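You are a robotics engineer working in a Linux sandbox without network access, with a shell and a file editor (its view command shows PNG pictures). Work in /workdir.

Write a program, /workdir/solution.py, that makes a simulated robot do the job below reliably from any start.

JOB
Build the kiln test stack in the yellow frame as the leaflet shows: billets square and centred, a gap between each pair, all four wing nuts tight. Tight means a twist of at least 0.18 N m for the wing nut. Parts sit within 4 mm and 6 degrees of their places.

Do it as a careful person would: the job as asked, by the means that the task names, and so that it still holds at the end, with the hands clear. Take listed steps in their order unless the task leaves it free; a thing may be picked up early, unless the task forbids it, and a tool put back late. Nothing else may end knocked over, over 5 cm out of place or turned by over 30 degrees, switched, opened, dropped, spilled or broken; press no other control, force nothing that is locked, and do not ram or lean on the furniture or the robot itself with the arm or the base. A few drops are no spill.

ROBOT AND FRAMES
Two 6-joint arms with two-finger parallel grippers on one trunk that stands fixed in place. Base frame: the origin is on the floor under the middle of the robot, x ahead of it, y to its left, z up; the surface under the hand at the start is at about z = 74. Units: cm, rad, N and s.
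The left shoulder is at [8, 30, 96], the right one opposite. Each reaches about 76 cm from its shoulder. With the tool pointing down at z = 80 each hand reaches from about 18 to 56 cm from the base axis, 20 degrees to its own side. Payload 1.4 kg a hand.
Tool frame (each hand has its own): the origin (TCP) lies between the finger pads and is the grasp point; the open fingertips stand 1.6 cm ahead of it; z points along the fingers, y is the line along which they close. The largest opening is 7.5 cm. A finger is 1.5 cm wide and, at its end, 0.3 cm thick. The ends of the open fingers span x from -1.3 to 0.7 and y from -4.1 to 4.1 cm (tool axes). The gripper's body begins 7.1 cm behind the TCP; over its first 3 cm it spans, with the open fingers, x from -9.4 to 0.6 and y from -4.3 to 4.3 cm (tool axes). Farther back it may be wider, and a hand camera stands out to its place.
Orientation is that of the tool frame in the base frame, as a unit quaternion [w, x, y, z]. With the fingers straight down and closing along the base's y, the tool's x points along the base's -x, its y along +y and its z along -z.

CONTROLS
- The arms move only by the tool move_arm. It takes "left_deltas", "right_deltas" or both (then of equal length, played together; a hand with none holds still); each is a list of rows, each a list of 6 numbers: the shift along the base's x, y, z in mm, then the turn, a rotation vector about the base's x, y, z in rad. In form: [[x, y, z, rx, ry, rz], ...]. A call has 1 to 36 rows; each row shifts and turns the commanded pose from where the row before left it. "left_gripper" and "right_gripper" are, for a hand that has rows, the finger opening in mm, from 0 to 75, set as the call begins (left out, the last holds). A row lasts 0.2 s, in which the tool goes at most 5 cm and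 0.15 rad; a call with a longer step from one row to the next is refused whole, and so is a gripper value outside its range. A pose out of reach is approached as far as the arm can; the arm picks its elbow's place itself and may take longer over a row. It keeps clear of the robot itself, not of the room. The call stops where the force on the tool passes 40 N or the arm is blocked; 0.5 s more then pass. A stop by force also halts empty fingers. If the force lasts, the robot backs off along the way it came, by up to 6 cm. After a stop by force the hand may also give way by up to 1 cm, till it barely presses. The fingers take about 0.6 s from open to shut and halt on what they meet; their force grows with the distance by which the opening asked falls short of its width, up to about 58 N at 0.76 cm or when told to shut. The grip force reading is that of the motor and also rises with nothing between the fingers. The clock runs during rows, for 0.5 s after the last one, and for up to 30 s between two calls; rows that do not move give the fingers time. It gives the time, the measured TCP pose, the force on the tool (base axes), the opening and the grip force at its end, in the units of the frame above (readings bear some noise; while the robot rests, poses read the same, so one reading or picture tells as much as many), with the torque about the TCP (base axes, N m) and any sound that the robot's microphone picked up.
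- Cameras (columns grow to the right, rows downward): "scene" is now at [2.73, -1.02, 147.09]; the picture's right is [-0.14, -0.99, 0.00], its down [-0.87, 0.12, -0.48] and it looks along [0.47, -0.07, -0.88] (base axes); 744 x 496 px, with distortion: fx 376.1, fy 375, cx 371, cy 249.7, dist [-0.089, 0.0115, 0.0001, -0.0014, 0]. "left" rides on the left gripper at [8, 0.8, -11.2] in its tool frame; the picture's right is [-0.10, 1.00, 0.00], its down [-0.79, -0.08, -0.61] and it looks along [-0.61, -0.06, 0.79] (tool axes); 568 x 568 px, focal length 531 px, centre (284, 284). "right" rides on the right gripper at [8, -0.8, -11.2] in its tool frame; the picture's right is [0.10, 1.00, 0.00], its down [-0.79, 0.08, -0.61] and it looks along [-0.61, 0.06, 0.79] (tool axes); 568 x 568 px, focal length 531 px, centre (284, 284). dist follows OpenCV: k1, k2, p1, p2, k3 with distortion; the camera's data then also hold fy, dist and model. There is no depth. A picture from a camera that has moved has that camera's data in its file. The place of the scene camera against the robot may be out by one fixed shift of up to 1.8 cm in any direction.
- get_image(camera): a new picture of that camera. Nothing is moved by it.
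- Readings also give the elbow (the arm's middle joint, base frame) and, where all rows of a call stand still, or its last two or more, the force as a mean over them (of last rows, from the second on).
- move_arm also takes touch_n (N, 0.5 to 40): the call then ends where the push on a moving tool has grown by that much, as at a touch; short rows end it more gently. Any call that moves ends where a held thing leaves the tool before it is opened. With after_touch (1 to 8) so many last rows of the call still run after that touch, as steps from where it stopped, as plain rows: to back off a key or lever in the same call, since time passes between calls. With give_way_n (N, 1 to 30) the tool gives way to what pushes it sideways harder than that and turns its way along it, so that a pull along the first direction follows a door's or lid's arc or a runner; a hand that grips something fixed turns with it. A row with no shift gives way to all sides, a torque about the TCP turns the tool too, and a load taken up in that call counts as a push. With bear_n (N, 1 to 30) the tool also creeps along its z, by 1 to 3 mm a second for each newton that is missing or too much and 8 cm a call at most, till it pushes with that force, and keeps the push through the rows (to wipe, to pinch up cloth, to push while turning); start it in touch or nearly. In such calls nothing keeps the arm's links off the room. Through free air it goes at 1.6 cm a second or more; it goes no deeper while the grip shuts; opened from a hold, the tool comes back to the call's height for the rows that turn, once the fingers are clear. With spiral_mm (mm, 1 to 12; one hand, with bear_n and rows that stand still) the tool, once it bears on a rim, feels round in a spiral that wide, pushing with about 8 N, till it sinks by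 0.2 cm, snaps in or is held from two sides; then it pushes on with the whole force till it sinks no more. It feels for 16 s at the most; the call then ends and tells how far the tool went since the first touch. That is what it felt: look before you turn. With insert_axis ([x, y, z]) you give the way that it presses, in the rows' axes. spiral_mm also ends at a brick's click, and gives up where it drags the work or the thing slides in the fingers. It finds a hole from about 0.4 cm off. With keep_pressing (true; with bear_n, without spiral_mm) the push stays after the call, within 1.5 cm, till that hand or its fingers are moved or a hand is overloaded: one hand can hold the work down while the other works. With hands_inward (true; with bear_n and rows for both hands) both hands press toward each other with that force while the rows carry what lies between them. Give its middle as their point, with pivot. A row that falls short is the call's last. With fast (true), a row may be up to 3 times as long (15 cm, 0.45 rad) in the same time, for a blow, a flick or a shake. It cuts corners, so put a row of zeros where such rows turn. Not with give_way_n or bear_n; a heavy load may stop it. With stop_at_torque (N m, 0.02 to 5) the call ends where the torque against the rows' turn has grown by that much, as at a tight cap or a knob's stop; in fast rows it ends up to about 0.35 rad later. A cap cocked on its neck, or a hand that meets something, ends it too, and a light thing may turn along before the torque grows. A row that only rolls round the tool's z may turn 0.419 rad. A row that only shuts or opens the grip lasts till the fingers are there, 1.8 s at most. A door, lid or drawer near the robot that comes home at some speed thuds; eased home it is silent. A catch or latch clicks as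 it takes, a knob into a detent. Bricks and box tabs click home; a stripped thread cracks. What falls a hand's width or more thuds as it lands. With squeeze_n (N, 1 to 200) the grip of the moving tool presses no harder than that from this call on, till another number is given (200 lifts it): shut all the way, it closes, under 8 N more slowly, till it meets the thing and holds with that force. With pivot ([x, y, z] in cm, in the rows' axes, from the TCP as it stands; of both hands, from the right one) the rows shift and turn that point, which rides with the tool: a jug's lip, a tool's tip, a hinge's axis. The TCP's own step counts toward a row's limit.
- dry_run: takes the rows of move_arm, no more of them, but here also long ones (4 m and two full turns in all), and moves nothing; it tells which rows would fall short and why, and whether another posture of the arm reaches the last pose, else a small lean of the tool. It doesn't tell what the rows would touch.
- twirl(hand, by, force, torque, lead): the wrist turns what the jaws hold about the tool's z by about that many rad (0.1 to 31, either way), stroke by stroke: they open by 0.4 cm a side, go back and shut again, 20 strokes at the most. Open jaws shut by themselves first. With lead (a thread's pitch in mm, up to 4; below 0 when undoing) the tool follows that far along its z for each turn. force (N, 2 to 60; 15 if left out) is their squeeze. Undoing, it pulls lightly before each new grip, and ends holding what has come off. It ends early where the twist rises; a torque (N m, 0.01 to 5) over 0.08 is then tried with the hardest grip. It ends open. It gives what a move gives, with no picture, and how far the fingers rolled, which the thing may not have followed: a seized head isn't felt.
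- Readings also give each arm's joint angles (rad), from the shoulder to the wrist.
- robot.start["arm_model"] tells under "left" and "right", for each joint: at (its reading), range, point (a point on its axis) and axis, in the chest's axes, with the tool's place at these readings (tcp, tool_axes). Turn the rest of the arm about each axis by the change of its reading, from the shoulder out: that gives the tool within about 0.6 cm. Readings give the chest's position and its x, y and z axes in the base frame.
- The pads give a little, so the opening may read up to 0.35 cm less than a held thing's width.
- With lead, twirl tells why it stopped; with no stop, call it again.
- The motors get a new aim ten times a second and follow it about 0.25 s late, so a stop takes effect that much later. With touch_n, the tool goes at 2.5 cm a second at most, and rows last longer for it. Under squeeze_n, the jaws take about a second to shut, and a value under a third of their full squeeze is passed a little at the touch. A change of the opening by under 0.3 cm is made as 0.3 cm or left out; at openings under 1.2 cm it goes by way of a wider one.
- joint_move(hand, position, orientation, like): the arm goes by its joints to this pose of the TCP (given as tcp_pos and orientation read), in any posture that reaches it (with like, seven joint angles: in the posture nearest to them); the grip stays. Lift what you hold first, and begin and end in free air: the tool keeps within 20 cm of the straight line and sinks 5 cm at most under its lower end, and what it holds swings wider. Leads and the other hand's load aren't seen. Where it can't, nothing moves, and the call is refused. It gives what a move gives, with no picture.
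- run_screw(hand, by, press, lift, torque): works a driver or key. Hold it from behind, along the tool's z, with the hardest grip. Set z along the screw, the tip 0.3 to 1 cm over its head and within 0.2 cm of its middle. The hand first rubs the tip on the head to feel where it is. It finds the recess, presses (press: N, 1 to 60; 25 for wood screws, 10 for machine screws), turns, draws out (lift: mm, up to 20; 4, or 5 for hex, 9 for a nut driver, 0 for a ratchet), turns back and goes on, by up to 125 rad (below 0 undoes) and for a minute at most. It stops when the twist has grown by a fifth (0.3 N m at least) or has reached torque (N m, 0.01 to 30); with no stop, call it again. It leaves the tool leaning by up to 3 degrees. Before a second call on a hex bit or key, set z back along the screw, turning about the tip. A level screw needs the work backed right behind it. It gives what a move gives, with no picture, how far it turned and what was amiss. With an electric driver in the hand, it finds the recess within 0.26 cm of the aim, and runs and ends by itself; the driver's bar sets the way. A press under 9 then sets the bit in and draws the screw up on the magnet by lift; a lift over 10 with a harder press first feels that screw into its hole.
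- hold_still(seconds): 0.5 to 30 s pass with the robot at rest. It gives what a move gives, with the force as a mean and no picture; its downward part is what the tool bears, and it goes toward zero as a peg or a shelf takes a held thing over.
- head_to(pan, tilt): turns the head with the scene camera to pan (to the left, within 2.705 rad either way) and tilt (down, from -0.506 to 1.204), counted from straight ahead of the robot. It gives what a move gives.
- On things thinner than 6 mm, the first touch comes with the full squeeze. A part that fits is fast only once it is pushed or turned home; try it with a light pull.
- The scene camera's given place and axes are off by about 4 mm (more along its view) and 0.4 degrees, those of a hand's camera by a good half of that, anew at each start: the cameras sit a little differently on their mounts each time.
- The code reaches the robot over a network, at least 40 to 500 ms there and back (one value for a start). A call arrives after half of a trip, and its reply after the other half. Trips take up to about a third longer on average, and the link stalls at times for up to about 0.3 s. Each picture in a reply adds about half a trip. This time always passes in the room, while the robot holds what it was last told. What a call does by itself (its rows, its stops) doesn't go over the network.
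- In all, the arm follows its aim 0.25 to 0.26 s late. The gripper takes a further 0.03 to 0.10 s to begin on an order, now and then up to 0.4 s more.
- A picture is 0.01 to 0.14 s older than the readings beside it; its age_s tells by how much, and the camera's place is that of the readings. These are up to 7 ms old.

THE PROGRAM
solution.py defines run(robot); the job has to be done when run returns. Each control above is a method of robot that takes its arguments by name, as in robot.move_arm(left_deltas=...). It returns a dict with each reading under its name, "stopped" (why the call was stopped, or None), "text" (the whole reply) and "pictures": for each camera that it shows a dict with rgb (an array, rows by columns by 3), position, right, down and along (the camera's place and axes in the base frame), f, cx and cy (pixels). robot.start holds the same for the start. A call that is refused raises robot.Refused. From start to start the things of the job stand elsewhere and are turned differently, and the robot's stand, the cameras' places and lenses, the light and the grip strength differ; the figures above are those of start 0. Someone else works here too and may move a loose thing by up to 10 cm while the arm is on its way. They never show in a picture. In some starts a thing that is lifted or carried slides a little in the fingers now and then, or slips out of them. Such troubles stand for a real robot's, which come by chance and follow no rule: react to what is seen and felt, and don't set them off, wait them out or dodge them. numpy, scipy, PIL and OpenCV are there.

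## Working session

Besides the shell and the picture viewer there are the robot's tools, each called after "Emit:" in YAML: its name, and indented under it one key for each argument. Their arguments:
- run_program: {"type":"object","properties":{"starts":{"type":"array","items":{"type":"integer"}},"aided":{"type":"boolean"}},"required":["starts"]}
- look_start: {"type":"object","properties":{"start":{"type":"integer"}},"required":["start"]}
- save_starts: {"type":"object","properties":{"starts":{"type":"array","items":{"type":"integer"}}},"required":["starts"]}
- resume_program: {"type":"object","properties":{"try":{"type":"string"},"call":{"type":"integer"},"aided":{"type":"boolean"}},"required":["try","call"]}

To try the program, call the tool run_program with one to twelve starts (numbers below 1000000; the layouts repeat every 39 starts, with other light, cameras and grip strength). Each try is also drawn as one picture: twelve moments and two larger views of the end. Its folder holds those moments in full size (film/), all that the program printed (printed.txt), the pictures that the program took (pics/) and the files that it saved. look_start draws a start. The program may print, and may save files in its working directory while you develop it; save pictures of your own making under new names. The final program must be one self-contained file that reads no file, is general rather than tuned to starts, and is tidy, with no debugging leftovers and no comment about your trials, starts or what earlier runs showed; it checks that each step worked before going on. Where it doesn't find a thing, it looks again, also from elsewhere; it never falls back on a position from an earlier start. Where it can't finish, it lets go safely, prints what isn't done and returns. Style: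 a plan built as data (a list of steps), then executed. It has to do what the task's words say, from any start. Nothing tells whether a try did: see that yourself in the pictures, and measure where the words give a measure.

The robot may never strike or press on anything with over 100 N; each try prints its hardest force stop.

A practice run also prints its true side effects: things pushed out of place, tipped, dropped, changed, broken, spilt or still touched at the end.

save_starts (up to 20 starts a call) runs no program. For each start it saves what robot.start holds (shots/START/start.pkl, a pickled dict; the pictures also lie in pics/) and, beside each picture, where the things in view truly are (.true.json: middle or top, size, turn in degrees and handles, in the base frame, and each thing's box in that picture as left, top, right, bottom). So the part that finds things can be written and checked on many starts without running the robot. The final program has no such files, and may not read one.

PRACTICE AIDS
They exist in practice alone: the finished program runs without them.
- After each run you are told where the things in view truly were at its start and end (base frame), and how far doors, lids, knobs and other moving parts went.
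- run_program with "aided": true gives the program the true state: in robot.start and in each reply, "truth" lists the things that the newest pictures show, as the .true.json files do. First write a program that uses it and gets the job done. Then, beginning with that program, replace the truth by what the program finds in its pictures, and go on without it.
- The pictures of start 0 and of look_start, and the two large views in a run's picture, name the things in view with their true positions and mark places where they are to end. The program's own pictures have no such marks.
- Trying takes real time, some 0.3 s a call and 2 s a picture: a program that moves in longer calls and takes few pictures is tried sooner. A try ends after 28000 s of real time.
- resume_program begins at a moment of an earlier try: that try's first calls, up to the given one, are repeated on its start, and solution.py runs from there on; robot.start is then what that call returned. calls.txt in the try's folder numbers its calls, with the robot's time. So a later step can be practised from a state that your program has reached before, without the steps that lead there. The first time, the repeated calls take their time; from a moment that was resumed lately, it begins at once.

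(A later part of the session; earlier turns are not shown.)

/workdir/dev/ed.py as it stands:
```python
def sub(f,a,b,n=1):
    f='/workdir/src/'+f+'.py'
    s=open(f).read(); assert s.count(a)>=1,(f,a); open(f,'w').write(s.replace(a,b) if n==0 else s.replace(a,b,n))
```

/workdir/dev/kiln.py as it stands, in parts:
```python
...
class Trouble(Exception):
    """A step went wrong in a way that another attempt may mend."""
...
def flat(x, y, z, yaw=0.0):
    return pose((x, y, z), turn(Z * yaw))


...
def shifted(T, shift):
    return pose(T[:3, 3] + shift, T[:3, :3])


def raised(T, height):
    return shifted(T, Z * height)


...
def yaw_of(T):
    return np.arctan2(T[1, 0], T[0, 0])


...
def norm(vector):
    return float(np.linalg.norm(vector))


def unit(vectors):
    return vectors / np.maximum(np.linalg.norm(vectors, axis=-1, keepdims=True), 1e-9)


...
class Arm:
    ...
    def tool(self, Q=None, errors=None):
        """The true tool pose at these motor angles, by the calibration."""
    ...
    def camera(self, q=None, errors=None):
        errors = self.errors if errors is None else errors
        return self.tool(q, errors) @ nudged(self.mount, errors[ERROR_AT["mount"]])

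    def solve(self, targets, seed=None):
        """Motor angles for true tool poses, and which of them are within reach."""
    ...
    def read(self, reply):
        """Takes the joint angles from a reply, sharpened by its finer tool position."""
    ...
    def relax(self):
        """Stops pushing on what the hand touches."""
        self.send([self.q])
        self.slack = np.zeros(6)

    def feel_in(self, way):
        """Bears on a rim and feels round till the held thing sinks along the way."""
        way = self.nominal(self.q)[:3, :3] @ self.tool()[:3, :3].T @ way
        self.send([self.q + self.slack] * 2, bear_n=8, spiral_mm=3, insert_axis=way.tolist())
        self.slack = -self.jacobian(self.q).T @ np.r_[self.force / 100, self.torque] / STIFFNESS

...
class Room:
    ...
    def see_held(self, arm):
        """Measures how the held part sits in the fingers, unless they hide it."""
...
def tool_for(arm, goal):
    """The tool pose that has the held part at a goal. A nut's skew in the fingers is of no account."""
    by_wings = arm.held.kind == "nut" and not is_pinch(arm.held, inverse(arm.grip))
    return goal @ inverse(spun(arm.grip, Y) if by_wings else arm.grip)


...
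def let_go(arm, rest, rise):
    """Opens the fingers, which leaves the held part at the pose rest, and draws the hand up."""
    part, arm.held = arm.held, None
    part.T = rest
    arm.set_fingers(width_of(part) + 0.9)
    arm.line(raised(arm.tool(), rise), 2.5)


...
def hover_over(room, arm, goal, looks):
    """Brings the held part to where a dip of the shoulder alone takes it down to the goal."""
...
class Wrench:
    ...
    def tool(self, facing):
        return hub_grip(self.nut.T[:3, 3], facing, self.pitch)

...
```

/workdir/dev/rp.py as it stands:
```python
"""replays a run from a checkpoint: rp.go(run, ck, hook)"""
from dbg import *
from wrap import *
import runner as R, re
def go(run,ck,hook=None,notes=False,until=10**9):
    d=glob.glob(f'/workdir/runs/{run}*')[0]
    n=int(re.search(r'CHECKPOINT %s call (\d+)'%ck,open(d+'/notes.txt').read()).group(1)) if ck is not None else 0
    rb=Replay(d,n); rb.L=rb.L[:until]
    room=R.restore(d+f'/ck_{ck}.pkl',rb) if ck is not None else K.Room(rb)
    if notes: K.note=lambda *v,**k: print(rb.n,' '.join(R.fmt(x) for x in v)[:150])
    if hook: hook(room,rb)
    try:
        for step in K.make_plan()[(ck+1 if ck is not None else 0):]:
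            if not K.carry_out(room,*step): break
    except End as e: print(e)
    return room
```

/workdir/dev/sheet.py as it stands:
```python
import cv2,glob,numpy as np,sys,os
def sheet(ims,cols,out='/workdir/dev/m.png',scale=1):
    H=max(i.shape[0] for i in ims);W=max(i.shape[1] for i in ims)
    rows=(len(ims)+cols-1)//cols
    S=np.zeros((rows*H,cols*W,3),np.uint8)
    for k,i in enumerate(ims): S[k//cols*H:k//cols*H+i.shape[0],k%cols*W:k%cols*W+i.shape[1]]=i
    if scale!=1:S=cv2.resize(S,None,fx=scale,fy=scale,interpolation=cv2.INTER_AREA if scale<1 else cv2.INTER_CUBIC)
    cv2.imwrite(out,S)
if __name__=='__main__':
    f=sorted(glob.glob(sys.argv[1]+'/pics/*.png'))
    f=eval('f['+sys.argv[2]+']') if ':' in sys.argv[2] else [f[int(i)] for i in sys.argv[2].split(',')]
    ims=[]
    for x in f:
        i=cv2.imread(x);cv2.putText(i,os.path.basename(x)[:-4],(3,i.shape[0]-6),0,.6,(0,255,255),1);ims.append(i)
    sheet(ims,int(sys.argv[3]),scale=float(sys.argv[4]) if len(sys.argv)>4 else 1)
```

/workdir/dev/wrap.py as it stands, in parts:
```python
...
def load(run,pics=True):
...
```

View /workdir/dev/m.png

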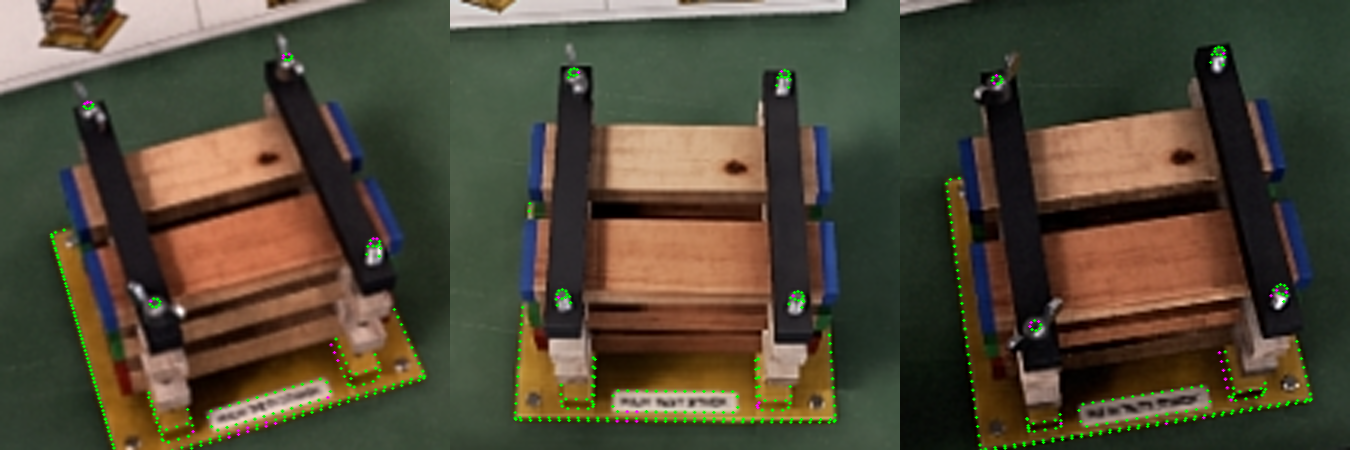

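```bash
cd /workdir/runs; for s in 212 215 217 242; do echo == $s; grep -B42 "doesn't go over" 043_start$s/notes.txt | grep "dipped\|felt\|TROUBLE\|nut move" | cut -c1-150; done
```

```text
== 212
771 dipped [-0.07 0.01 -0.41 | -1.0 2.1 -0.9] [-0.50 0.10 9.00]
772 felt [-0.09 0.03 -0.44 | -1.4 0.4 -1.9] [-1.70 -0.20 7.80] None
781 dipped [-0.24 -0.04 -0.42 | -1.0 3.1 -1.4] [-0.70 -0.10 9.30]
782 felt [-0.23 -0.02 -0.42 | -0.9 1.5 -2.3] [0.50 -1.40 8.90] None
792 dipped [-0.08 -0.10 -0.45 | -0.9 2.3 -0.8] [-0.60 0.20 8.00]
793 felt [-0.10 0.02 -0.44 | -0.9 1.0 -1.5] [0.80 -1.90 9.30] None
802 dipped [-0.07 -0.01 -0.46 | -0.9 3.0 -0.5] [-1.00 0.50 8.70]
803 felt [-0.06 0.08 -0.46 | -0.5 1.0 -1.8] [1.00 -1.00 8.40] None
806 TROUBLE set on a wing nut the wing nut doesn't go over its rod
832 dipped [-0.18 -0.12 -0.54 | -1.6 2.2 1.2] [-1.10 0.00 7.20]
833 felt [-0.22 -0.10 -0.55 | -2.7 1.7 0.8] [0.50 -1.30 7.40] None
840 dipped [-0.22 -0.11 -0.53 | -1.8 2.8 1.1] [-0.40 1.10 8.70]
841 felt [-0.28 -0.12 -0.52 | -2.9 2.9 0.2] [0.40 -1.00 7.50] None
850 dipped [-0.14 -0.04 -0.55 | -1.1 2.0 1.0] [0.30 0.10 8.50]
851 felt [-0.20 -0.04 -0.53 | -2.5 2.0 0.9] [0.60 -0.30 8.40] None
869 dipped [-0.27 -0.27 -0.55 | -0.9 2.7 1.1] [0.30 -0.40 5.30]
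870 felt [-0.32 -0.24 -0.55 | -2.0 2.3 1.1] [0.30 0.10 6.90] None
873 TROUBLE set on a wing nut the wing nut doesn't go over its rod
899 dipped [-0.11 -0.02 -0.44 | -0.8 3.2 -0.6] [-0.80 -0.10 6.70]
900 felt [-0.16 0.07 -0.44 | -0.6 1.7 -1.2] [1.10 -0.60 9.10] None
908 dipped [-0.10 -0.06 -0.45 | -1.6 2.9 0.1] [-1.60 0.50 9.30]
909 felt [-0.13 0.01 -0.44 | -1.8 1.1 -0.7] [1.20 -1.00 9.40] None
919 dipped [-0.14 -0.06 -0.39 | -0.9 2.8 -0.0] [-1.20 -1.20 7.80]
920 felt [-0.16 0.02 -0.39 | -0.7 1.4 -0.5] [1.20 -0.40 9.10] None
932 dipped [-0.20 -0.06 -0.48 | -1.5 2.5 -0.1] [-0.50 -0.40 7.30]
933 felt [-0.21 0.02 -0.46 | -1.6 0.9 -0.5] [0.90 0.30 7.00] None
936 TROUBLE set on a wing nut the wing nut doesn't go over its rod
== 215
411 felt [0.42 -0.18 -1.07 | -1.5 -1.9 4.4] [-3.30 2.70 9.20] None
421 dipped [0.20 0.00 -0.15 | 0.1 0.1 0.6] [-1.00 0.80 1.90]
422 felt [0.93 -0.02 -1.09 | -7.3 -6.5 -7.6] [-3.90 -5.30 8.60] None
444 dipped [0.16 -0.09 0.05 | -0.8 -0.3 1.7] [-0.90 1.40 1.80]
445 felt [1.12 -0.94 -1.26 | -3.6 -4.1 1.7] [-0.20 -0.40 0.40] stopped in row 2 (left hand): it sank and bears again, or is held from two sides; the c
460 dipped [-0.03 0.17 -0.72 | 0.5 1.1 -0.5] [-1.40 0.80 0.10]
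463 TROUBLE set on a wing nut the wing nut doesn't go over its rod
== 217
652 dipped [-0.16 -0.10 -0.20 | -0.5 0.6 0.5] [-0.90 -1.10 5.10]
653 felt [-0.20 0.01 -0.25 | 0.6 -1.1 0.2] [-0.60 -1.00 5.60] None
664 dipped [-0.19 0.03 -0.18 | -0.1 1.7 0.6] [-0.90 -0.50 6.20]
665 felt [-0.17 0.06 -0.19 | 0.5 0.0 -0.1] [-1.20 -1.40 5.60] None
682 dipped [-0.24 -0.09 -0.20 | -0.3 0.8 0.5] [-1.30 0.70 5.30]
683 felt [-0.23 -0.02 -0.23 | 0.5 -1.1 -0.1] [0.40 -0.50 6.70] None
692 dipped [-0.06 -0.01 -0.20 | -0.7 1.0 0.8] [1.00 -0.80 4.40]
693 felt [-0.02 0.03 -0.23 | 0.3 -1.3 0.9] [1.20 -0.50 7.90] None
696 TROUBLE set on a wing nut the wing nut doesn't go over its rod
== 242
735 dipped [-0.02 0.02 -0.27 | 0.1 1.7 0.3] [0.10 -0.50 6.90]
736 felt [-0.04 -0.01 -0.26 | 0.6 2.3 0.5] [1.30 0.70 10.10] None
744 dipped [-0.19 0.02 -0.33 | 0.4 1.9 -0.3] [-0.60 -0.40 6.20]
745 felt [-0.19 -0.04 -0.33 | 1.1 2.6 -0.5] [0.10 1.30 9.30] None
759 dipped [-0.29 0.03 -0.30 | -0.2 1.5 -0.0] [-0.40 -0.20 6.40]
760 felt [-0.29 -0.02 -0.33 | 0.5 2.4 0.3] [2.20 0.10 10.40] None
768 dipped [-0.11 -0.19 -0.31 | -0.0 1.3 0.1] [-1.10 -0.70 6.90]
769 felt [-0.14 -0.25 -0.29 | 0.3 2.4 -0.1] [1.80 0.90 9.40] None
772 TROUBLE set on a wing nut the wing nut doesn't go over its rod
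```

```bash
cd /workdir/runs; awk '$1>=750 && $1<=790' 043_start212/notes.txt | grep -v settle | cut -c1-150; echo; awk '$1>=936 && $1<=1000' 043_start212/notes.txt | grep "move\|dipped\|felt\|on rod" | cut -c1-150;  awk '$1>=640 && $1<=668' 043_start217/notes.txt | grep -v settle | cut -c1-150
```

```text
751 held nut (0.89 109) [0.02 -0.00 -0.01 | -0.1 -0.2 -0.9] <196>
752 set down [-0.04 -0.02 -0.00 | -0.1 5.4 -17.9] [-1.80 1.50 4.50]
755 nut 0.55 (0.75 199) [30.42 -58.17 74.00] -14.17 -0.00 0.00 <197>
755 nut move right 0.54 [30.42 -58.17 74.00] True 0.15 [23.39 -22.56 90.30] 0.00
757 fit right (nut) 0.83 114 0.01 [-0.00 0.00 0.00 | -0.0 0.0 -0.0]
757 found nut True [30.43 -58.20 74.00] -14.95 <198>
761 closed 3.86 [-0.20 0.50 -0.20]
763 held nut (0.85 112) [0.08 0.01 -0.11 | -0.2 -0.5 0.0] <199>
765 fit right (frame bar bar) 0.81 428 8.59 [0.04 -0.04 -0.11 | 0.0 -0.0 0.0]
765 held nut (0.93 122) [0.06 -0.00 -0.08 | 0.0 0.1 -0.1] <200>
770 fit right (frame bar bar) 0.78 404 9.45 [0.02 -0.01 -0.11 | 0.0 0.0 0.1]
770 held nut (0.84 110) [0.00 -0.00 -0.00 | 0.1 -0.0 -0.5] <201>
771 dipped [-0.07 0.01 -0.41 | -1.0 2.1 -0.9] [-0.50 0.10 9.00]
772 felt [-0.09 0.03 -0.44 | -1.4 0.4 -1.9] [-1.70 -0.20 7.80] None
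774 fit right (frame bar bar) 0.77 368 6.40 [0.05 -0.01 -0.09 | 0.0 -0.1 0.0]
774 held nut (0.91 119) [-0.00 -0.00 0.01 | -0.1 -0.1 0.2] <202>
776 fit right (frame bar bar) 0.75 375 5.87 [0.01 -0.02 -0.09 | -0.0 0.0 0.0]
776 held nut (0.86 113) [0.02 -0.00 -0.02 | -0.2 -0.4 -0.2] <203>
780 fit right (frame bar bar) 0.79 409 8.98 [0.02 0.02 -0.10 | 0.1 0.0 0.1]
780 held nut (0.82 107) [-0.01 0.00 0.00 | 0.1 0.4 -0.0] <204>
781 dipped [-0.24 -0.04 -0.42 | -1.0 3.1 -1.4] [-0.70 -0.10 9.30]
782 felt [-0.23 -0.02 -0.42 | -0.9 1.5 -2.3] [0.50 -1.40 8.90] None
784 fit right (frame bar bar) 0.82 388 4.34 [0.00 0.02 -0.07 | 0.1 0.0 0.0]
784 held nut (0.90 118) [0.01 -0.00 0.00 | -0.1 -0.5 0.3] <205>
786 fit right (frame bar bar) 0.79 386 3.32 [0.02 0.02 -0.05 | 0.1 -0.0 0.0]
786 held nut (0.88 115) [0.01 0.00 -0.01 | 0.0 -0.1 -0.0] <206>

945 nut move right 1.50 [30.53 -57.68 74.00] True 0.15 [23.39 -22.56 90.30] 0.00
962 dipped [0.04 -0.19 -0.41 | -1.4 2.6 -0.1] [-0.30 -0.10 8.40]
963 felt [0.13 -0.10 -1.01 | -2.4 3.5 -0.1] [0.10 -0.30 0.00] stopped in row 2 (right hand): it sank and bears again, or is held from two sides; the c
969 on rod True 0.42 [0.02 -0.02 0.60] 93.59 expected 0.70 93.12 <258>
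996 on rod True 0.54 [-0.00 -0.06 -0.04] -0.77 expected 0.04 173.50 <259>
998 on rod True 0.47 [0.02 -0.03 -0.08] -0.98 expected 0.04 179.23 <260>
640 held nut (0.88 113) [0.04 0.03 0.01 | 0.3 0.8 -0.7] <143>
642 fit right (frame bar bar) 0.84 163 2.18 [0.04 0.04 0.03 | 0.0 -0.0 -0.0]
642 held nut (0.92 118) [0.00 0.00 0.00 | 0.1 -0.6 0.1] <144>
649 fit right (frame bar bar) 0.89 188 2.27 [-0.02 0.05 0.02 | 0.0 0.0 -0.0]
649 held nut (0.95 121) [0.01 0.00 -0.01 | 0.0 0.2 0.4] <145>
652 dipped [-0.16 -0.10 -0.20 | -0.5 0.6 0.5] [-0.90 -1.10 5.10]
653 felt [-0.20 0.01 -0.25 | 0.6 -1.1 0.2] [-0.60 -1.00 5.60] None
655 fit right (frame bar bar) 0.96 197 3.38 [0.01 0.07 0.04 | 0.0 -0.0 -0.0]
655 held nut (0.96 123) [0.01 0.00 -0.01 | 0.0 0.0 0.3] <146>
657 fit right (frame bar bar) 0.95 209 1.08 [-0.01 0.04 0.01 | 0.0 0.0 -0.0]
657 held nut (0.90 116) [-0.01 0.00 0.02 | 0.1 -0.2 -0.1] <147>
662 fit right (frame bar bar) 0.89 184 1.22 [0.02 0.02 0.03 | -0.0 -0.0 -0.0]
662 held nut (0.94 120) [-0.00 -0.00 -0.00 | -0.1 0.1 -0.1] <148>
664 dipped [-0.19 0.03 -0.18 | -0.1 1.7 0.6] [-0.90 -0.50 6.20]
665 felt [-0.17 0.06 -0.19 | 0.5 0.0 -0.1] [-1.20 -1.40 5.60] None
667 fit right (frame bar bar) 0.88 185 7.94 [0.04 0.09 0.04 | 0.1 -0.0 -0.0]
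667 held nut (0.94 119) [0.02 0.00 -0.01 | -0.2 -0.2 -0.4] <149>
```

```bash
cd /workdir/dev; cat > n15.py <<'E'
import cv2,sys
from sheet import sheet
ims=[]
for r,ids in (('043_start212',(201,202,205)),('043_start217',(145,146,149))):
    for i in ids: ims.append(cv2.imread(f'/workdir/runs/{r}/ov/{i:03d}.jpg')[60:460,84:484])
sheet(ims,3)
E
python3 n15.py; grep -h "^77[0-4] " ../runs/043_start212/calls.txt | cut -c1-200; python3 - <<'E'
from wrap import *
s,L=load('043_start212')
for n,name,k,r,t in L[769:775]:
    print(n,name,{a:b for a,b in k.items() if 'deltas' not in a},r.get('time'),r.get('right_tcp_pos'),r.get('right_force'))
print(L[771][3]['text'][:900]); print(L[962][3]['stopped'])
E
```

```text
770 1863.1 s get_image
771 1866.6 s move_arm
772 1883.5 s move_arm
773 1884.5 s move_arm
774 1884.7 s get_image
770 get_image {'camera': 'right'} None None None
771 move_arm {} 1866.6 [24.61, -21.6, 93.0] [-0.5, 0.1, 9.0]
772 move_arm {'bear_n': 8, 'spiral_mm': 3, 'insert_axis': [0.03549260701300799, 0.012096950332696383, -0.9992967220200754]} 1883.5 [24.52, -21.54, 92.99] [-1.7, -0.2, 7.8]
773 move_arm {} 1884.5 [23.93, -21.58, 93.08] [0.9, -0.6, 1.9]
774 get_image {'camera': 'right'} None None None
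775 move_arm {} 1886.8 [22.95, -21.91, 93.81] [0.0, 0.8, -0.6]
time: 1883.5
left_tcp_pos: [7.7, 54.65, 98.05]
left_orientation: [-0.003, -0.685, 0.729, -0.006]
left_force: [-0.5, 0.4, -0.8]
left_mean force: [0.02, 0.0, 0.06]
left_ft_torque: [-0.01, -0.04, 0.03]
left_width: 4.88
left_finger_force: 0.2
left_joint angles: [-1.506, 0.082, 0.0, 1.74, 1.33, 1.566, 0.002]
left_elbow: [6.3, 34.2, 122.31]
right_tcp_pos: [24.52, -21.54, 92.99]
right_orientation: [0.083, -0.175, 0.981, 0.009]
right_force: [-1.7, -0.2, 7.8]
right_mean force: [0.24, -0.02, 8.64]
right_ft_torque: [-0.04, -0.03, -0.04]
right_width: 3.86
right_finger_force: 58.2
right_joint angles: [0.431, -0.234, 0.0, 2.215, 0.995, 1.593, 0.077]
right_elbow: [2.2, -31.7, 121.71]
right joints allow a turn about the tool's z of: [2.094, -2.269]
the right tool went since the first touch: [-0.06, 0.03, -0.02]
chest position: [0.0, 0.01, 96.0]
chest axes: [[1.0, 0.0, 0.0], [0.0, 1.0, 0.0], [0.0, 0.0, 1
stopped in row 2 (right hand): it sank and bears again, or is held from two sides; the commanded pose is now the measured one
```

View /workdir/dev/m.png

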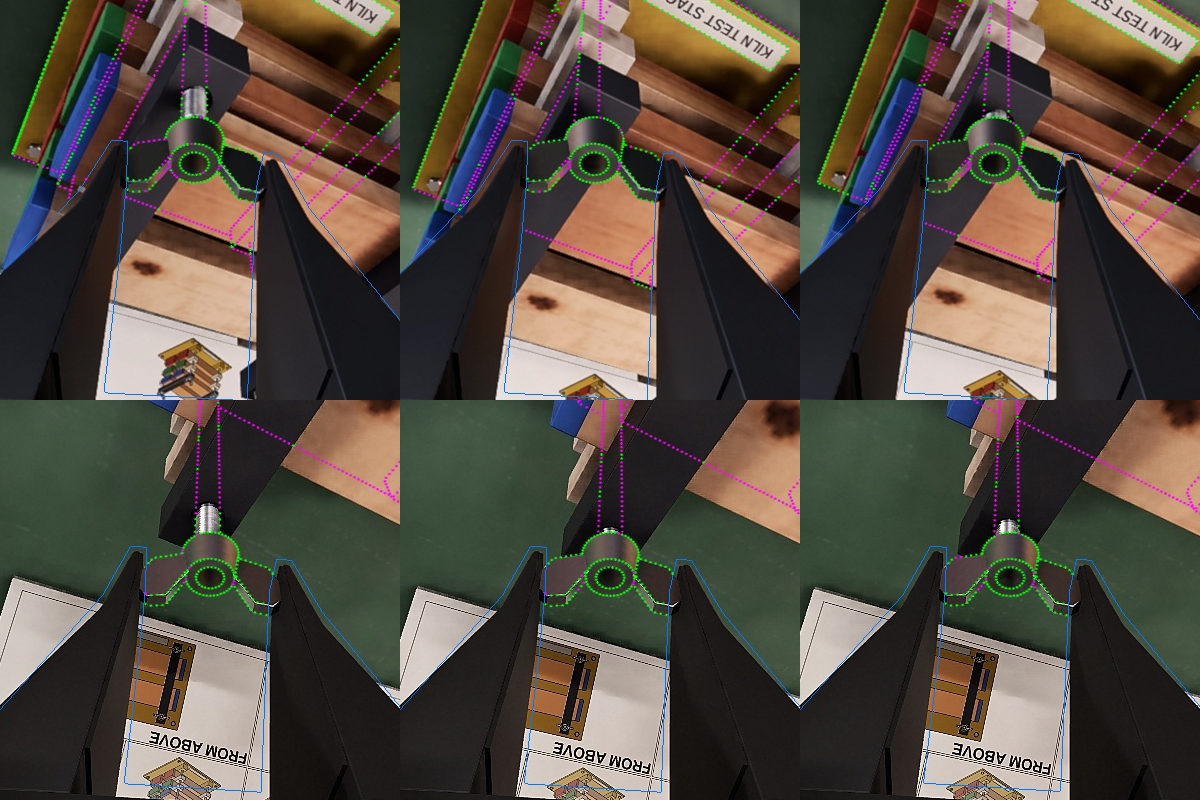

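```bash
cd /workdir/dev; cat > n16.py <<'E'
from rp import *
import sys
def probe(s):
    d=f'043_start{s}'; txt=open(f'/workdir/runs/{d}/notes.txt').read()
    cks=dict((int(a),int(b)) for a,b in re.findall(r'CHECKPOINT (\d+) call (\d+)',txt))
    for ck in (15,17,19,21):
        out=[]
        def set_on_rod(room, arm, goal):
            nut = arm.held
            room.go(arm, arm.solve(raised(K.tool_for(arm, goal), 2.5))[0])
            ray=unit(goal[:3,3]-arm.camera()[:3,3]); h=unit(ray*(1,1,0)); B=np.array([h,np.cross(Z,h),Z])
            f=lambda: '%5.2f %5.2f %5.2f'%tuple(B@(nut.T[:3,3]-goal[:3,3]))
            for _ in range(4):
                K.hover_over(room, arm, goal, 3)
                K.dip(arm, nut.T[2, 3] - goal[2, 3] + LEAD_IN + 0.4)
                line=f'{s} {arm.side[0]} t{(h@ray)/-ray[2]:.2f} dip {f()} F{arm.force[2]:4.1f}'
                if nut.T[2, 3] > goal[2, 3] - 0.6:
                    arm.feel_in(-Z); line+=f' felt {f()}'
                arm.relax(); room.see_held(arm)
                offset = nut.T[:3, 3] - goal[:3, 3]
                ok=offset[2] < -0.6 and norm(offset[:2]) < 0.35
                print(line,' seen',f(),'OK'*int(ok))
                if ok:
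                    nut.placed = True
                    return K.let_go(arm, flat(*goal[:2, 3], goal[2, 3] - LEAD_IN, yaw_of(nut.T)), 2.5)
                arm.line(raised(arm.tool(), 0.8 - offset[2]))
            raise Trouble("no")
        K.set_on_rod=set_on_rod
        import io,contextlib
        buf=io.StringIO()
        with contextlib.redirect_stdout(buf): go(d,ck,until=cks[ck+1])
        print('\n'.join(l for l in buf.getvalue().split('\n') if l.startswith(str(s))),flush=True)
for s in sys.argv[1:]: probe(int(s))
E
export OMP_NUM_THREADS=1 OPENBLAS_NUM_THREADS=1; (python3 n16.py 208 209 210 211 212 213 > /tmp/a1.txt 2>&1 & python3 n16.py 214 215 216 217 218 242 > /tmp/a2.txt 2>&1; wait); cat /tmp/a1.txt /tmp/a2.txt
```

```text
208 r t0.85 dip -0.04  0.08 -0.23 F 2.6 felt  0.11  0.02 -0.95  seen  0.16 -0.01 -0.92 OK
208 l t0.65 dip -0.14  0.07 -0.33 F 5.6 felt  0.05 -0.05 -1.11  seen  0.10 -0.01 -1.03 OK
208 r t0.81 dip -0.15  0.03 -0.19 F 5.1 felt  0.21 -0.21 -0.91  seen  0.22 -0.08 -0.92 OK
208 r t0.48 dip -0.04  0.02 -1.05 F 2.9  seen  0.12  0.03 -1.01 OK
209 l t1.36 dip  0.28 -0.07 -0.32 F 0.3 felt  0.36 -0.03 -1.08  seen  0.34  0.01 -0.87 OK
209 l t0.65 dip  0.10 -0.23 -0.36 F 1.7 felt  0.24 -0.26 -0.44  seen  0.25 -0.21 -0.26 
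209 l t0.65 dip  0.17  0.02 -0.88 F 0.4  seen  0.13  0.03 -0.69 OK
209 r t0.82 dip -0.14  0.05 -0.24 F 2.8 felt  0.05 -0.03 -0.42  seen  0.10  0.05 -0.17 
209 r t0.82 dip  0.22  0.03 -0.82 F-0.2  seen  0.23  0.07 -0.70 OK
209 r t0.46 dip  0.01 -0.03 -1.05 F 3.8  seen  0.10  0.02 -0.99 OK
210 r t1.02 dip -0.04 -0.00 -0.24 F 3.2 felt  0.24  0.13 -0.96  seen  0.27  0.06 -0.87 OK
210 r t0.64 dip -0.24 -0.05 -0.26 F 4.1 felt -0.17 -0.08 -0.34  seen  0.26 -0.05 -0.15 
210 r t0.64 dip -0.22  0.03 -0.29 F 3.2 felt -0.14 -0.01 -0.39  seen -0.09  0.04 -0.21 
210 r t0.64 dip -0.01  0.03 -0.30 F 2.5 felt  0.18  0.02 -0.96  seen  0.18  0.06 -0.93 OK
210 r t0.76 dip -0.02  0.09 -0.28 F 2.5 felt  0.11  0.12 -0.50  seen  0.21  0.09 -0.18 
210 r t0.76 dip  0.04  0.10 -0.26 F 1.3 felt  0.26 -0.25 -0.87  seen  0.28 -0.16 -0.80 OK
210 r t0.48 dip -0.09  0.06 -0.20 F 4.9 felt -0.06 -0.01 -0.25  seen  0.15  0.22 -0.11 
210 r t0.48 dip  0.03  0.10 -0.23 F 4.9 felt  0.06  0.14 -0.26  seen  0.14 -0.17 -0.23 
210 r t0.48 dip -0.06 -0.11 -0.93 F 2.4  seen  0.07 -0.11 -0.86 OK
211 r t0.87 dip -0.04  0.04 -0.29 F 2.8 felt  0.20  0.02 -1.02  seen  0.15 -0.07 -1.01 OK
211 r t0.50 dip -0.03  0.11 -0.31 F 5.6 felt -0.22  0.25 -0.32  seen -0.38 -0.07 -0.16 
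211 r t0.50 dip  0.00 -0.12 -1.04 F 1.7  seen  0.07 -0.07 -0.94 OK
211 r t0.64 dip -0.16 -0.12 -0.27 F 3.3 felt -0.18  0.03 -0.40  seen -0.15 -0.10 -0.17 
211 r t0.64 dip  0.01  0.05 -0.27 F 2.6 felt  0.10  0.10 -0.98  seen  0.15  0.01 -0.97 OK
211 r t0.47 dip -0.11 -0.05 -0.38 F 8.5 felt -0.15 -0.03 -0.39  seen -0.24 -0.06 -0.26 
211 r t0.47 dip -0.01 -0.06 -1.08 F 2.3  seen  0.07 -0.02 -1.04 OK
212 r t0.65 dip -0.19  0.01 -0.36 F 2.9 felt -0.07  0.11 -0.47  seen  0.01  0.02 -0.30 
212 r t0.65 dip -0.07 -0.04 -0.37 F 3.6 felt  0.11 -0.17 -1.06  seen  0.14 -0.12 -1.03 OK
212 l t0.83 dip -0.00  0.03 -0.26 F 4.3 felt  0.28 -0.08 -1.02  seen  0.23 -0.01 -0.93 OK
212 r t0.65 dip -0.15 -0.07 -0.32 F 3.9 felt -0.08 -0.02 -0.37  seen -0.06 -0.08 -0.23 
212 r t0.65 dip  0.11 -0.00 -0.30 F 3.8 felt  0.17 -0.04 -1.13  seen  0.12 -0.10 -0.96 OK
212 r t0.64 dip -0.06  0.04 -0.41 F 9.0 felt -0.06  0.07 -0.44  seen -0.61  0.29 -0.30 
212 r t0.64 dip -0.23  0.07 -0.42 F 9.3 felt -0.21  0.08 -0.42  seen -0.19 -0.02 -0.33 
212 r t0.64 dip -0.12 -0.05 -0.45 F 8.0 felt -0.08  0.07 -0.44  seen -0.07 -0.04 -0.34 
212 r t0.64 dip -0.07  0.02 -0.46 F 8.7 felt -0.02  0.10 -0.46  seen  0.01  0.02 -0.36 
212 r t0.48 dip -0.21  0.06 -0.54 F 7.2 felt -0.22  0.10 -0.55  seen -0.37  0.02 -0.35 
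212 r t0.48 dip -0.23  0.10 -0.53 F 8.7 felt -0.27  0.13 -0.52  seen -0.65  0.31 -0.29 
212 r t0.48 dip -0.12  0.08 -0.55 F 8.5 felt -0.16  0.12 -0.53  seen -0.21  0.04 -0.41 
212 r t0.48 dip -0.38  0.03 -0.55 F 5.3 felt -0.39  0.09 -0.55  seen -0.45 -0.02 -0.41 
212 r t0.65 dip -0.11  0.03 -0.44 F 6.7 felt -0.11  0.14 -0.44  seen -0.08  0.06 -0.36 
212 r t0.65 dip -0.11 -0.00 -0.45 F 9.3 felt -0.11  0.07 -0.44  seen -0.09 -0.04 -0.36 
212 r t0.65 dip -0.15  0.02 -0.39 F 7.8 felt -0.13  0.10 -0.39  seen -0.11  0.01 -0.37 
212 r t0.65 dip -0.21  0.05 -0.48 F 7.3 felt -0.18  0.12 -0.46  seen -0.14 -0.02 -0.40 
212 r t0.63 dip  0.01 -0.19 -0.41 F 8.4 felt  0.11 -0.12 -1.01  seen  0.08 -0.09 -0.98 OK
213 l t0.88 dip -0.06  0.06 -0.19 F 5.4 felt  0.26  0.06 -0.87  seen  0.26  0.04 -0.88 OK
213 l t0.69 dip  0.12 -0.04 -0.97 F 2.7  seen  0.18 -0.01 -0.94 OK
213 r t0.80 dip  0.08 -0.07 -0.78 F 1.0  seen  0.01 -0.06 -0.68 OK
213 r t0.62 dip  0.02  0.06 -0.34 F 5.9 felt  0.09 -0.03 -1.01  seen  0.11 -0.04 -1.04 OK
214 l t1.04 dip  0.02 -0.06 -0.25 F 1.5 felt  0.23  0.06 -0.95  seen  0.26  0.07 -0.91 OK
214 l t0.65 dip -0.14 -0.07 -0.29 F 4.3 felt -0.04 -0.14 -0.37  seen  0.23 -0.01 -0.21 
214 l t0.65 dip -0.24 -0.07 -0.29 F 4.2 felt -0.16 -0.12 -0.36  seen  0.24  0.03 -0.22 
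214 l t0.65 dip -0.12  0.03 -0.25 F 4.1 felt  0.07 -0.07 -0.94  seen  0.09  0.07 -0.93 OK
214 r t0.62 dip  0.04 -0.04 -0.30 F 4.6 felt  0.14 -0.16 -1.05  seen  0.16 -0.11 -0.99 OK
214 r t0.49 dip -0.01 -0.06 -1.10 F 3.4  seen  0.10 -0.02 -1.02 OK
215 l t2.09 dip  0.06  0.15 -0.24 F 1.6 felt  0.44  0.11 -1.07  seen  0.48  0.18 -0.86 
215 l t2.09 dip  0.15  0.12 -0.15 F 1.9 felt  0.75  0.55 -1.09  seen  0.87  0.03 -0.79 
215 l t2.09 dip  0.18  0.02  0.05 F 1.8 felt  1.45 -0.08 -1.26  seen  1.36 -0.31 -1.43 
215 l t2.09 dip -0.12  0.12 -0.72 F 0.1  seen -0.15  0.09 -0.60 
215 l t2.05 dip  0.10 -0.04 -0.38 F-0.2 felt  0.37  0.37 -1.30  seen  0.51  0.17 -0.80 
215 l t2.05 dip  0.22  0.11 -0.15 F 1.1 felt  0.75  0.23 -0.64  seen  0.62  0.11 -0.60 
215 l t2.05 dip  0.41  0.13 -0.43 F 0.4 felt  0.51  0.24 -0.92  seen  0.54  0.05 -0.58 
215 l t2.05 dip  0.12  0.13 -0.50 F 0.0 felt  0.20  0.16 -1.07  seen  0.30  0.09 -0.64 OK
215 l t0.88 dip  0.03  0.08 -0.90 F 1.6  seen  0.04  0.05 -0.87 OK
215 r t1.09 dip  0.12 -0.01 -0.30 F 1.3 felt  0.19 -0.00 -1.11  seen  0.13 -0.10 -0.90 OK
215 r t0.64 dip -0.19 -0.01 -0.23 F 5.7 felt -0.10 -0.04 -0.26  seen  0.06  0.31 -0.10 
215 r t0.64 dip  0.04 -0.06 -0.93 F 0.2  seen  0.06 -0.07 -0.87 OK
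216 l t0.84 dip  0.28 -0.12 -0.24 F 4.4 felt  0.40 -0.09 -0.27  seen  0.75 -0.23 -0.12 
216 l t0.84 dip  0.13  0.07 -0.96 F-0.9  seen  0.10  0.11 -0.93 OK
216 l t0.64 dip  0.08  0.00 -0.98 F 3.1  seen  0.11  0.03 -0.96 OK
216 r t1.34 dip -0.05  0.03 -0.17 F 1.0 felt  0.30 -0.13 -0.86  seen  0.18 -0.15 -0.84 OK
216 r t0.87 dip  0.05 -0.01 -0.30 F 2.9 felt  0.27 -0.02 -1.00  seen  0.22  0.03 -0.93 OK
217 l t0.81 dip  0.31 -0.03 -0.28 F 2.1 felt  0.48 -0.06 -0.35  seen  0.55 -0.00 -0.11 
217 l t0.81 dip  0.12  0.08 -0.80 F 0.7  seen  0.06  0.06 -0.79 OK
217 l t0.66 dip -0.03 -0.00 -0.93 F 0.2  seen -0.04  0.02 -0.90 OK
217 r t0.67 dip -0.19 -0.01 -0.20 F 5.1 felt -0.17  0.11 -0.25  seen -0.45  0.04 -0.15 
217 r t0.67 dip -0.15  0.12 -0.18 F 6.2 felt -0.12  0.14 -0.19  seen -0.17  0.14 -0.15 
217 r t0.67 dip -0.26  0.04 -0.20 F 5.3 felt -0.21  0.10 -0.23  seen -0.18  0.05 -0.19 
217 r t0.67 dip -0.06  0.02 -0.20 F 4.4 felt  0.00  0.04 -0.23  seen  0.05 -0.04 -0.18 
217 r t0.65 dip -0.22  0.05 -0.21 F 5.8 felt -0.15  0.11 -0.24  seen -0.65 -0.07 -0.17 
217 r t0.65 dip  0.12  0.03 -0.95 F 1.8  seen  0.14  0.06 -0.94 OK
217 r t0.52 dip -0.08  0.02 -0.22 F10.3 felt -0.13  0.15 -0.21  seen -0.13  0.05 -0.17 
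217 r t0.52 dip -0.02 -0.04 -0.24 F 9.7 felt -0.05  0.04 -0.24  seen -0.28 -0.36 -0.10 
217 r t0.52 dip  0.01  0.04 -0.95 F 4.2  seen  0.16  0.02 -0.92 OK
218 l t1.96 dip  0.15  0.10 -0.90 F 1.0  seen  0.14  0.09 -0.84 OK
218 l t0.82 dip -0.05  0.03 -0.76 F 0.4  seen  0.03  0.04 -0.71 OK
218 r t1.09 dip -0.02 -0.05 -0.29 F 2.8 felt  0.23 -0.02 -0.99  seen  0.26  0.03 -0.88 OK
218 r t0.50 dip -0.13  0.01 -0.30 F 3.3 felt -0.09  0.09 -0.37  seen -0.12  0.01 -0.18 
218 r t0.50 dip -0.09 -0.00 -0.34 F 3.9 felt -0.08  0.06 -0.41  seen -0.65  0.05 -0.06 
218 r t0.50 dip -0.05 -0.01 -1.03 F-0.8  seen  0.09  0.01 -0.92 OK
242 r t0.81 dip  0.03 -0.03 -0.73 F-0.3  seen  0.14 -0.04 -0.52 
242 r t0.81 dip  0.02 -0.07 -1.02 F 3.0  seen  0.06 -0.06 -0.92 OK
242 l t1.11 dip  0.12  0.04 -0.94 F 1.6  seen  0.16 -0.00 -0.84 OK
242 r t0.86 dip -0.04  0.17 -0.23 F 4.6 felt  0.05 -0.00 -0.30  seen  0.08  0.10 -0.18 
242 r t0.86 dip -0.14 -0.04 -0.21 F 5.4 felt  0.26 -0.10 -0.89  seen  0.18 -0.06 -0.91 OK
242 r t0.51 dip -0.02  0.02 -0.27 F 6.9 felt -0.04  0.00 -0.26  seen -0.09  0.09 -0.20 
242 r t0.51 dip -0.18  0.05 -0.33 F 6.2 felt -0.20 -0.01 -0.33  seen -0.22  0.04 -0.21 
242 r t0.51 dip -0.28  0.07 -0.30 F 6.4 felt -0.29  0.02 -0.33  seen -0.28  0.05 -0.22 
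242 r t0.51 dip -0.14 -0.17 -0.31 F 6.9 felt -0.18 -0.22 -0.29  seen -0.18 -0.20 -0.26 
242 r t0.51 dip  0.04 -0.07 -0.94 F 3.5  seen  0.11 -0.09 -0.89 OK
```

```bash
cd /workdir/dev; cat > e3.py <<'E'
from ed import sub
sub('j_nuts','''    """Lowers the held nut over the top of its rod, feeling for the bore."""
    nut = arm.held
    room.go(arm, arm.solve(raised(tool_for(arm, goal), 2.5))[0])
    for _ in range(4):
        hover_over(room, arm, goal, 3)
''','''    """Lowers the held nut over the top of its rod, feeling for the bore.

    The camera is least sure of the nut's distance and tends to overrate it, so the aims lie along its line of sight."""
    nut = arm.held
    room.go(arm, arm.solve(raised(tool_for(arm, goal), 2.5))[0])
    sight = unit(goal[:3, 3] - arm.camera(arm.solve(tool_for(arm, goal), arm.q)[0])[:3, 3])
    for beyond in (0.27, 0.35, 0.15, 0.5):
        hover_over(room, arm, shifted(goal, beyond * sight), 3)
''')
sub('j_nuts','''        if offset[2] < -0.6 and norm(offset[:2]) < 0.35:''','''        if offset[2] < -0.6 and norm((offset - 0.3 * sight)[:2]) < 0.4:''')
E
python3 e3.py; python3 - <<'E'
from wrap import *
import collections
for s in (208,209,210,211,212,213,214,215,216,217,218,242):
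    st,L=load(f'043_start{s}')
    for n,name,k,r,t in L:
        if r.get('stopped') and 'it sank' not in r['stopped']: print(s,n,r['stopped'][:150])
        elif 'text' in r and ('thud' in r['text'] or 'crack' in r['text']): print(s,n,[l for l in r['text'].split('\n') if 'thud' in l or 'crack' in l][0][:80])
E
```

```text
208 98 stopped in row 7 (right hand): the held thing left the tool; the commanded pose is now the measured one
208 282 stopped in row 7 (right hand): the held thing left the tool; the commanded pose is now the measured one
208 908 stopped in row 2 (right hand): the held thing left the tool; the commanded pose is now the measured one
210 403 stopped in row 7 (left hand): the held thing left the tool; the commanded pose is now the measured one
210 937 stopped in row 29 (right hand): the held thing left the tool; the commanded pose is now the measured one
211 35 stopped in row 7 (right hand): the held thing left the tool; the commanded pose is now the measured one
211 51 stopped in row 9 (left hand): the held thing left the tool; the commanded pose is now the measured one
211 185 stopped in row 9 (right hand): the held thing left the tool; the commanded pose is now the measured one
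211 435 stopped in row 7 (right hand): the held thing left the tool; the commanded pose is now the measured one
211 611 stopped in row 11 (left hand): the held thing left the tool; the commanded pose is now the measured one
211 637 stopped in row 25 (right hand): the held thing left the tool; the commanded pose is now the measured one
212 732 stopped in row 27 (right hand): the held thing left the tool; the commanded pose is now the measured one
213 149 stopped in row 7 (left hand): the held thing left the tool; the commanded pose is now the measured one
213 396 stopped in row 8 (left hand): the held thing left the tool; the commanded pose is now the measured one
215 431 stopped in row 1 (left hand): the force on the tool passed its limit at 40 N (the readings are from after the stop); the commanded pose is now the mea
215 509 stopped in row 2 (left hand): the arm was blocked; the commanded pose is now the measured one
216 38 stopped in row 7 (left hand): the held thing left the tool; the commanded pose is now the measured one
242 212 stopped in row 9 (right hand): the force on the tool passed its limit at 49 N (the readings are from after the stop); the commanded pose is now the me
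242 215 stopped in row 7 (right hand): the force on the tool passed its limit at 49 N (the readings are from after the stop); the commanded pose is now the me
```

```bash
cd /workdir/runs; awk '$1>=195 && $1<=232' 043_start242/notes.txt | grep -v "settle" | cut -c1-140; cat ../dev/w2.py; cd ../dev; python3 w2.py 043_start242 208 217 right | cut -c1-200;  python3 w2.py 043_start215 422 434 left | cut -c1-200
```

```text
198 fit right (sticker) 1.00 240 0.33 [-0.01 0.01 -0.03 | 0.0 0.1 -0.0]
198 found sticker True [68.45 -55.70 74.80] 159.70 <48>
201 closed 2.09 [-1.00 0.00 0.30]
203 held sticker (0.94 153) [0.01 0.01 -0.01 | -0.1 -0.0 -0.1] <49>
205 held sticker (0.91 149) [0.14 0.02 -0.03 | -0.2 -0.1 0.1] <50>
209 held sticker (0.90 147) [0.04 0.00 -0.01 | -0.2 -0.0 -0.0] <51>
210 dipped [-0.02 0.09 -1.17 | 0.1 1.8 -0.0] [0.30 -1.10 -0.10]
211 held sticker (0.83 135) [-0.02 -0.02 0.01 | 0.1 -0.0 -0.1] <52>
211 heights [-1.41 -0.91] [-0.03 0.07 -1.16 | 0.2 1.8 -0.1]
212 down [0.26 0.02 5.04 | -0.2 -2.2 -0.1] [-2.10 0.30 2.00]
214 fit right (frame) 0.98 81 3.99 [-0.01 0.07 0.01 | 0.0 -0.0 0.1]
214 held sticker (0.85 108) [-0.03 -0.01 -0.17 | -0.1 2.5 -0.1] <53>
215 down [0.05 0.02 4.50 | -0.4 -0.5 -0.1] [-1.00 0.00 -0.20]
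217 fit right (frame) 0.95 96 5.32 [-0.02 0.08 0.00 | 0.0 0.0 0.1]
217 held sticker (0.89 106) [-0.05 -0.01 -0.17 | -0.0 2.1 -0.1] <54>
218 down [0.17 0.17 0.04 | 0.0 -0.2 0.4] [-0.30 0.50 1.00]
221 fit right (frame) 0.89 120 0.43 [0.01 0.02 -0.01 | 0.0 -0.0 -0.0]
221 fit right (sticker) 0.97 135 0.00 [-0.00 -0.00 -0.00 | -0.0 -0.0 -0.0]
221 found sticker True [42.20 -28.29 84.41] -179.85 <55>
221 placed sticker [0.24 0.07 0.01] 0.26
221 CHECKPOINT 10 call 221 t 416.10
221 STEP 11 lay a blue billet
221 move blue right 0.64 [35.14 -55.62] [-2.61 0.00 1.18] 0.54 6.90
223 fit right (blue) 1.00 244 0.14 [-0.00 0.00 -0.01 | 0.0 0.0 -0.0]
223 found blue True [35.14 -55.60 74.90] -3.66 <56>
226 closed 5.15 [0.00 0.30 2.00]
228 held blue (0.94 265) [0.01 0.03 0.04 | -0.2 -0.1 0.0] <57>
230 held blue (0.90 253) [0.02 0.00 -0.01 | 0.1 -0.0 0.1] <58>
232 fit right (frame) 0.92 94 0.50 [0.01 -0.01 -0.03 | -0.0 0.0 -0.0]
232 held blue (0.92 257) [0.01 0.00 -0.01 | -0.0 -0.0 -0.0] <59>
from rp import *
st,L=load(sys.argv[1]); side=sys.argv[4]
for n,name,k,r,t in L[int(sys.argv[2])-1:int(sys.argv[3])]:
    if name!='move_arm': print(n,name); continue
    d=np.array(k.get(side+'_deltas',[[0]*6]))
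    print(n,len(d),d.sum(0)*[.1,.1,.1,57,57,57],k.get(side+'_gripper'),np.array(r[side+'_joint angles'])[[0,1,3,4,5,6]],r[side+'_width'],r[side+'_force'],r['stopped'] and r['stopped'][:150])
208 1 [ 0.08  0.24  0.81  0.82 -1.51  0.47] None [ 0.13 -0.24  2.35  0.37  1.66  0.12] 2.09 [0.6, -0.1, 0.1] None
209 get_image
210 11 [-0.32 -0.04 -2.16 -0.56  4.22  0.  ] None [ 0.13 -0.18  2.35  0.36  1.66  0.12] 2.09 [0.3, -1.1, -0.1] None
211 get_image
212 9 [-0.07 -0.18 -5.68 -0.72 -2.17  0.13] None [ 0.14 -0.21  2.44  0.23  1.68  0.12] 2.09 [-2.1, 0.3, 2.0] stopped in row 9 (right hand): the force on the tool passed its limit at 49 N (the readings
213 1 [0. 0. 0. 0. 0. 0.] None [ 0.14 -0.21  2.44  0.22  1.68  0.12] 2.09 [-2.6, -0.7, 2.5] None
214 get_image
215 8 [-0.57 -0.18 -5.3   0.29  0.56  0.29] None [ 0.14 -0.22  2.48  0.18  1.68  0.12] 2.09 [-1.0, 0.0, -0.2] stopped in row 7 (right hand): the force on the tool passed its limit at 49 N (the reading
216 1 [0. 0. 0. 0. 0. 0.] None [ 0.14 -0.22  2.48  0.18  1.68  0.12] 2.09 [0.0, -0.1, 0.3] None
217 get_image
422 2 [0. 0. 0. 0. 0. 0.] None [ 0.49  0.68  1.5  -0.    1.3  -0.02] 3.89 [-3.9, -5.3, 8.6] None
423 2 [  1.26  -5.81   7.1   -9.48 -10.16  -7.93] None [ 0.49  0.68  1.5  -0.01  1.28 -0.02] 3.89 [-1.8, 0.0, -0.7] None
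424 get_image
425 5 [ 0.1  -0.05  2.41 -0.33 -0.62  0.  ] None [ 0.49  0.68  1.47  0.03  1.29 -0.02] 3.89 [7.2, -6.1, -9.0] None
426 get_image
427 1 [-1.38  0.2   0.43  1.34  1.05  7.94] None [ 0.53  0.66  1.51 -0.01  1.45  0.07] 3.89 [13.7, -9.8, -8.2] None
428 1 [-0.8   0.17  0.99  1.14  0.71  0.91] None [ 0.54  0.65  1.52 -0.01  1.48  0.08] 3.89 [18.9, -12.2, -12.5] None
429 1 [-0.81  0.03  0.92 -0.18  1.19 -1.14] None [0.54 0.65 1.51 0.   1.47 0.08] 3.89 [21.8, -14.0, -18.4] None
430 1 [-0.59  0.17  1.03  0.03  0.67 -0.47] None [0.55 0.65 1.51 0.02 1.47 0.07] 3.87 [27.3, -17.0, -22.1] None
431 1 [-0.49  0.2   0.7  -0.61  0.1   0.25] None [ 0.55  0.66  1.52 -0.01  1.48  0.07] 3.87 [-2.7, 1.8, 1.5] stopped in row 1 (left hand): the force on the tool passed its limit at 40 N (the readings 
432 1 [-0.81  0.13  1.73 -0.72  1.05 -0.21] None [0.54 0.65 1.51 0.01 1.47 0.07] 3.87 [11.3, -7.8, -10.7] None
433 get_image
434 1 [-0.58  0.26  1.11 -0.63 -0.31  0.02] None [ 0.54  0.65  1.52 -0.    1.47  0.07] 3.87 [18.0, -10.8, -11.0] None
```

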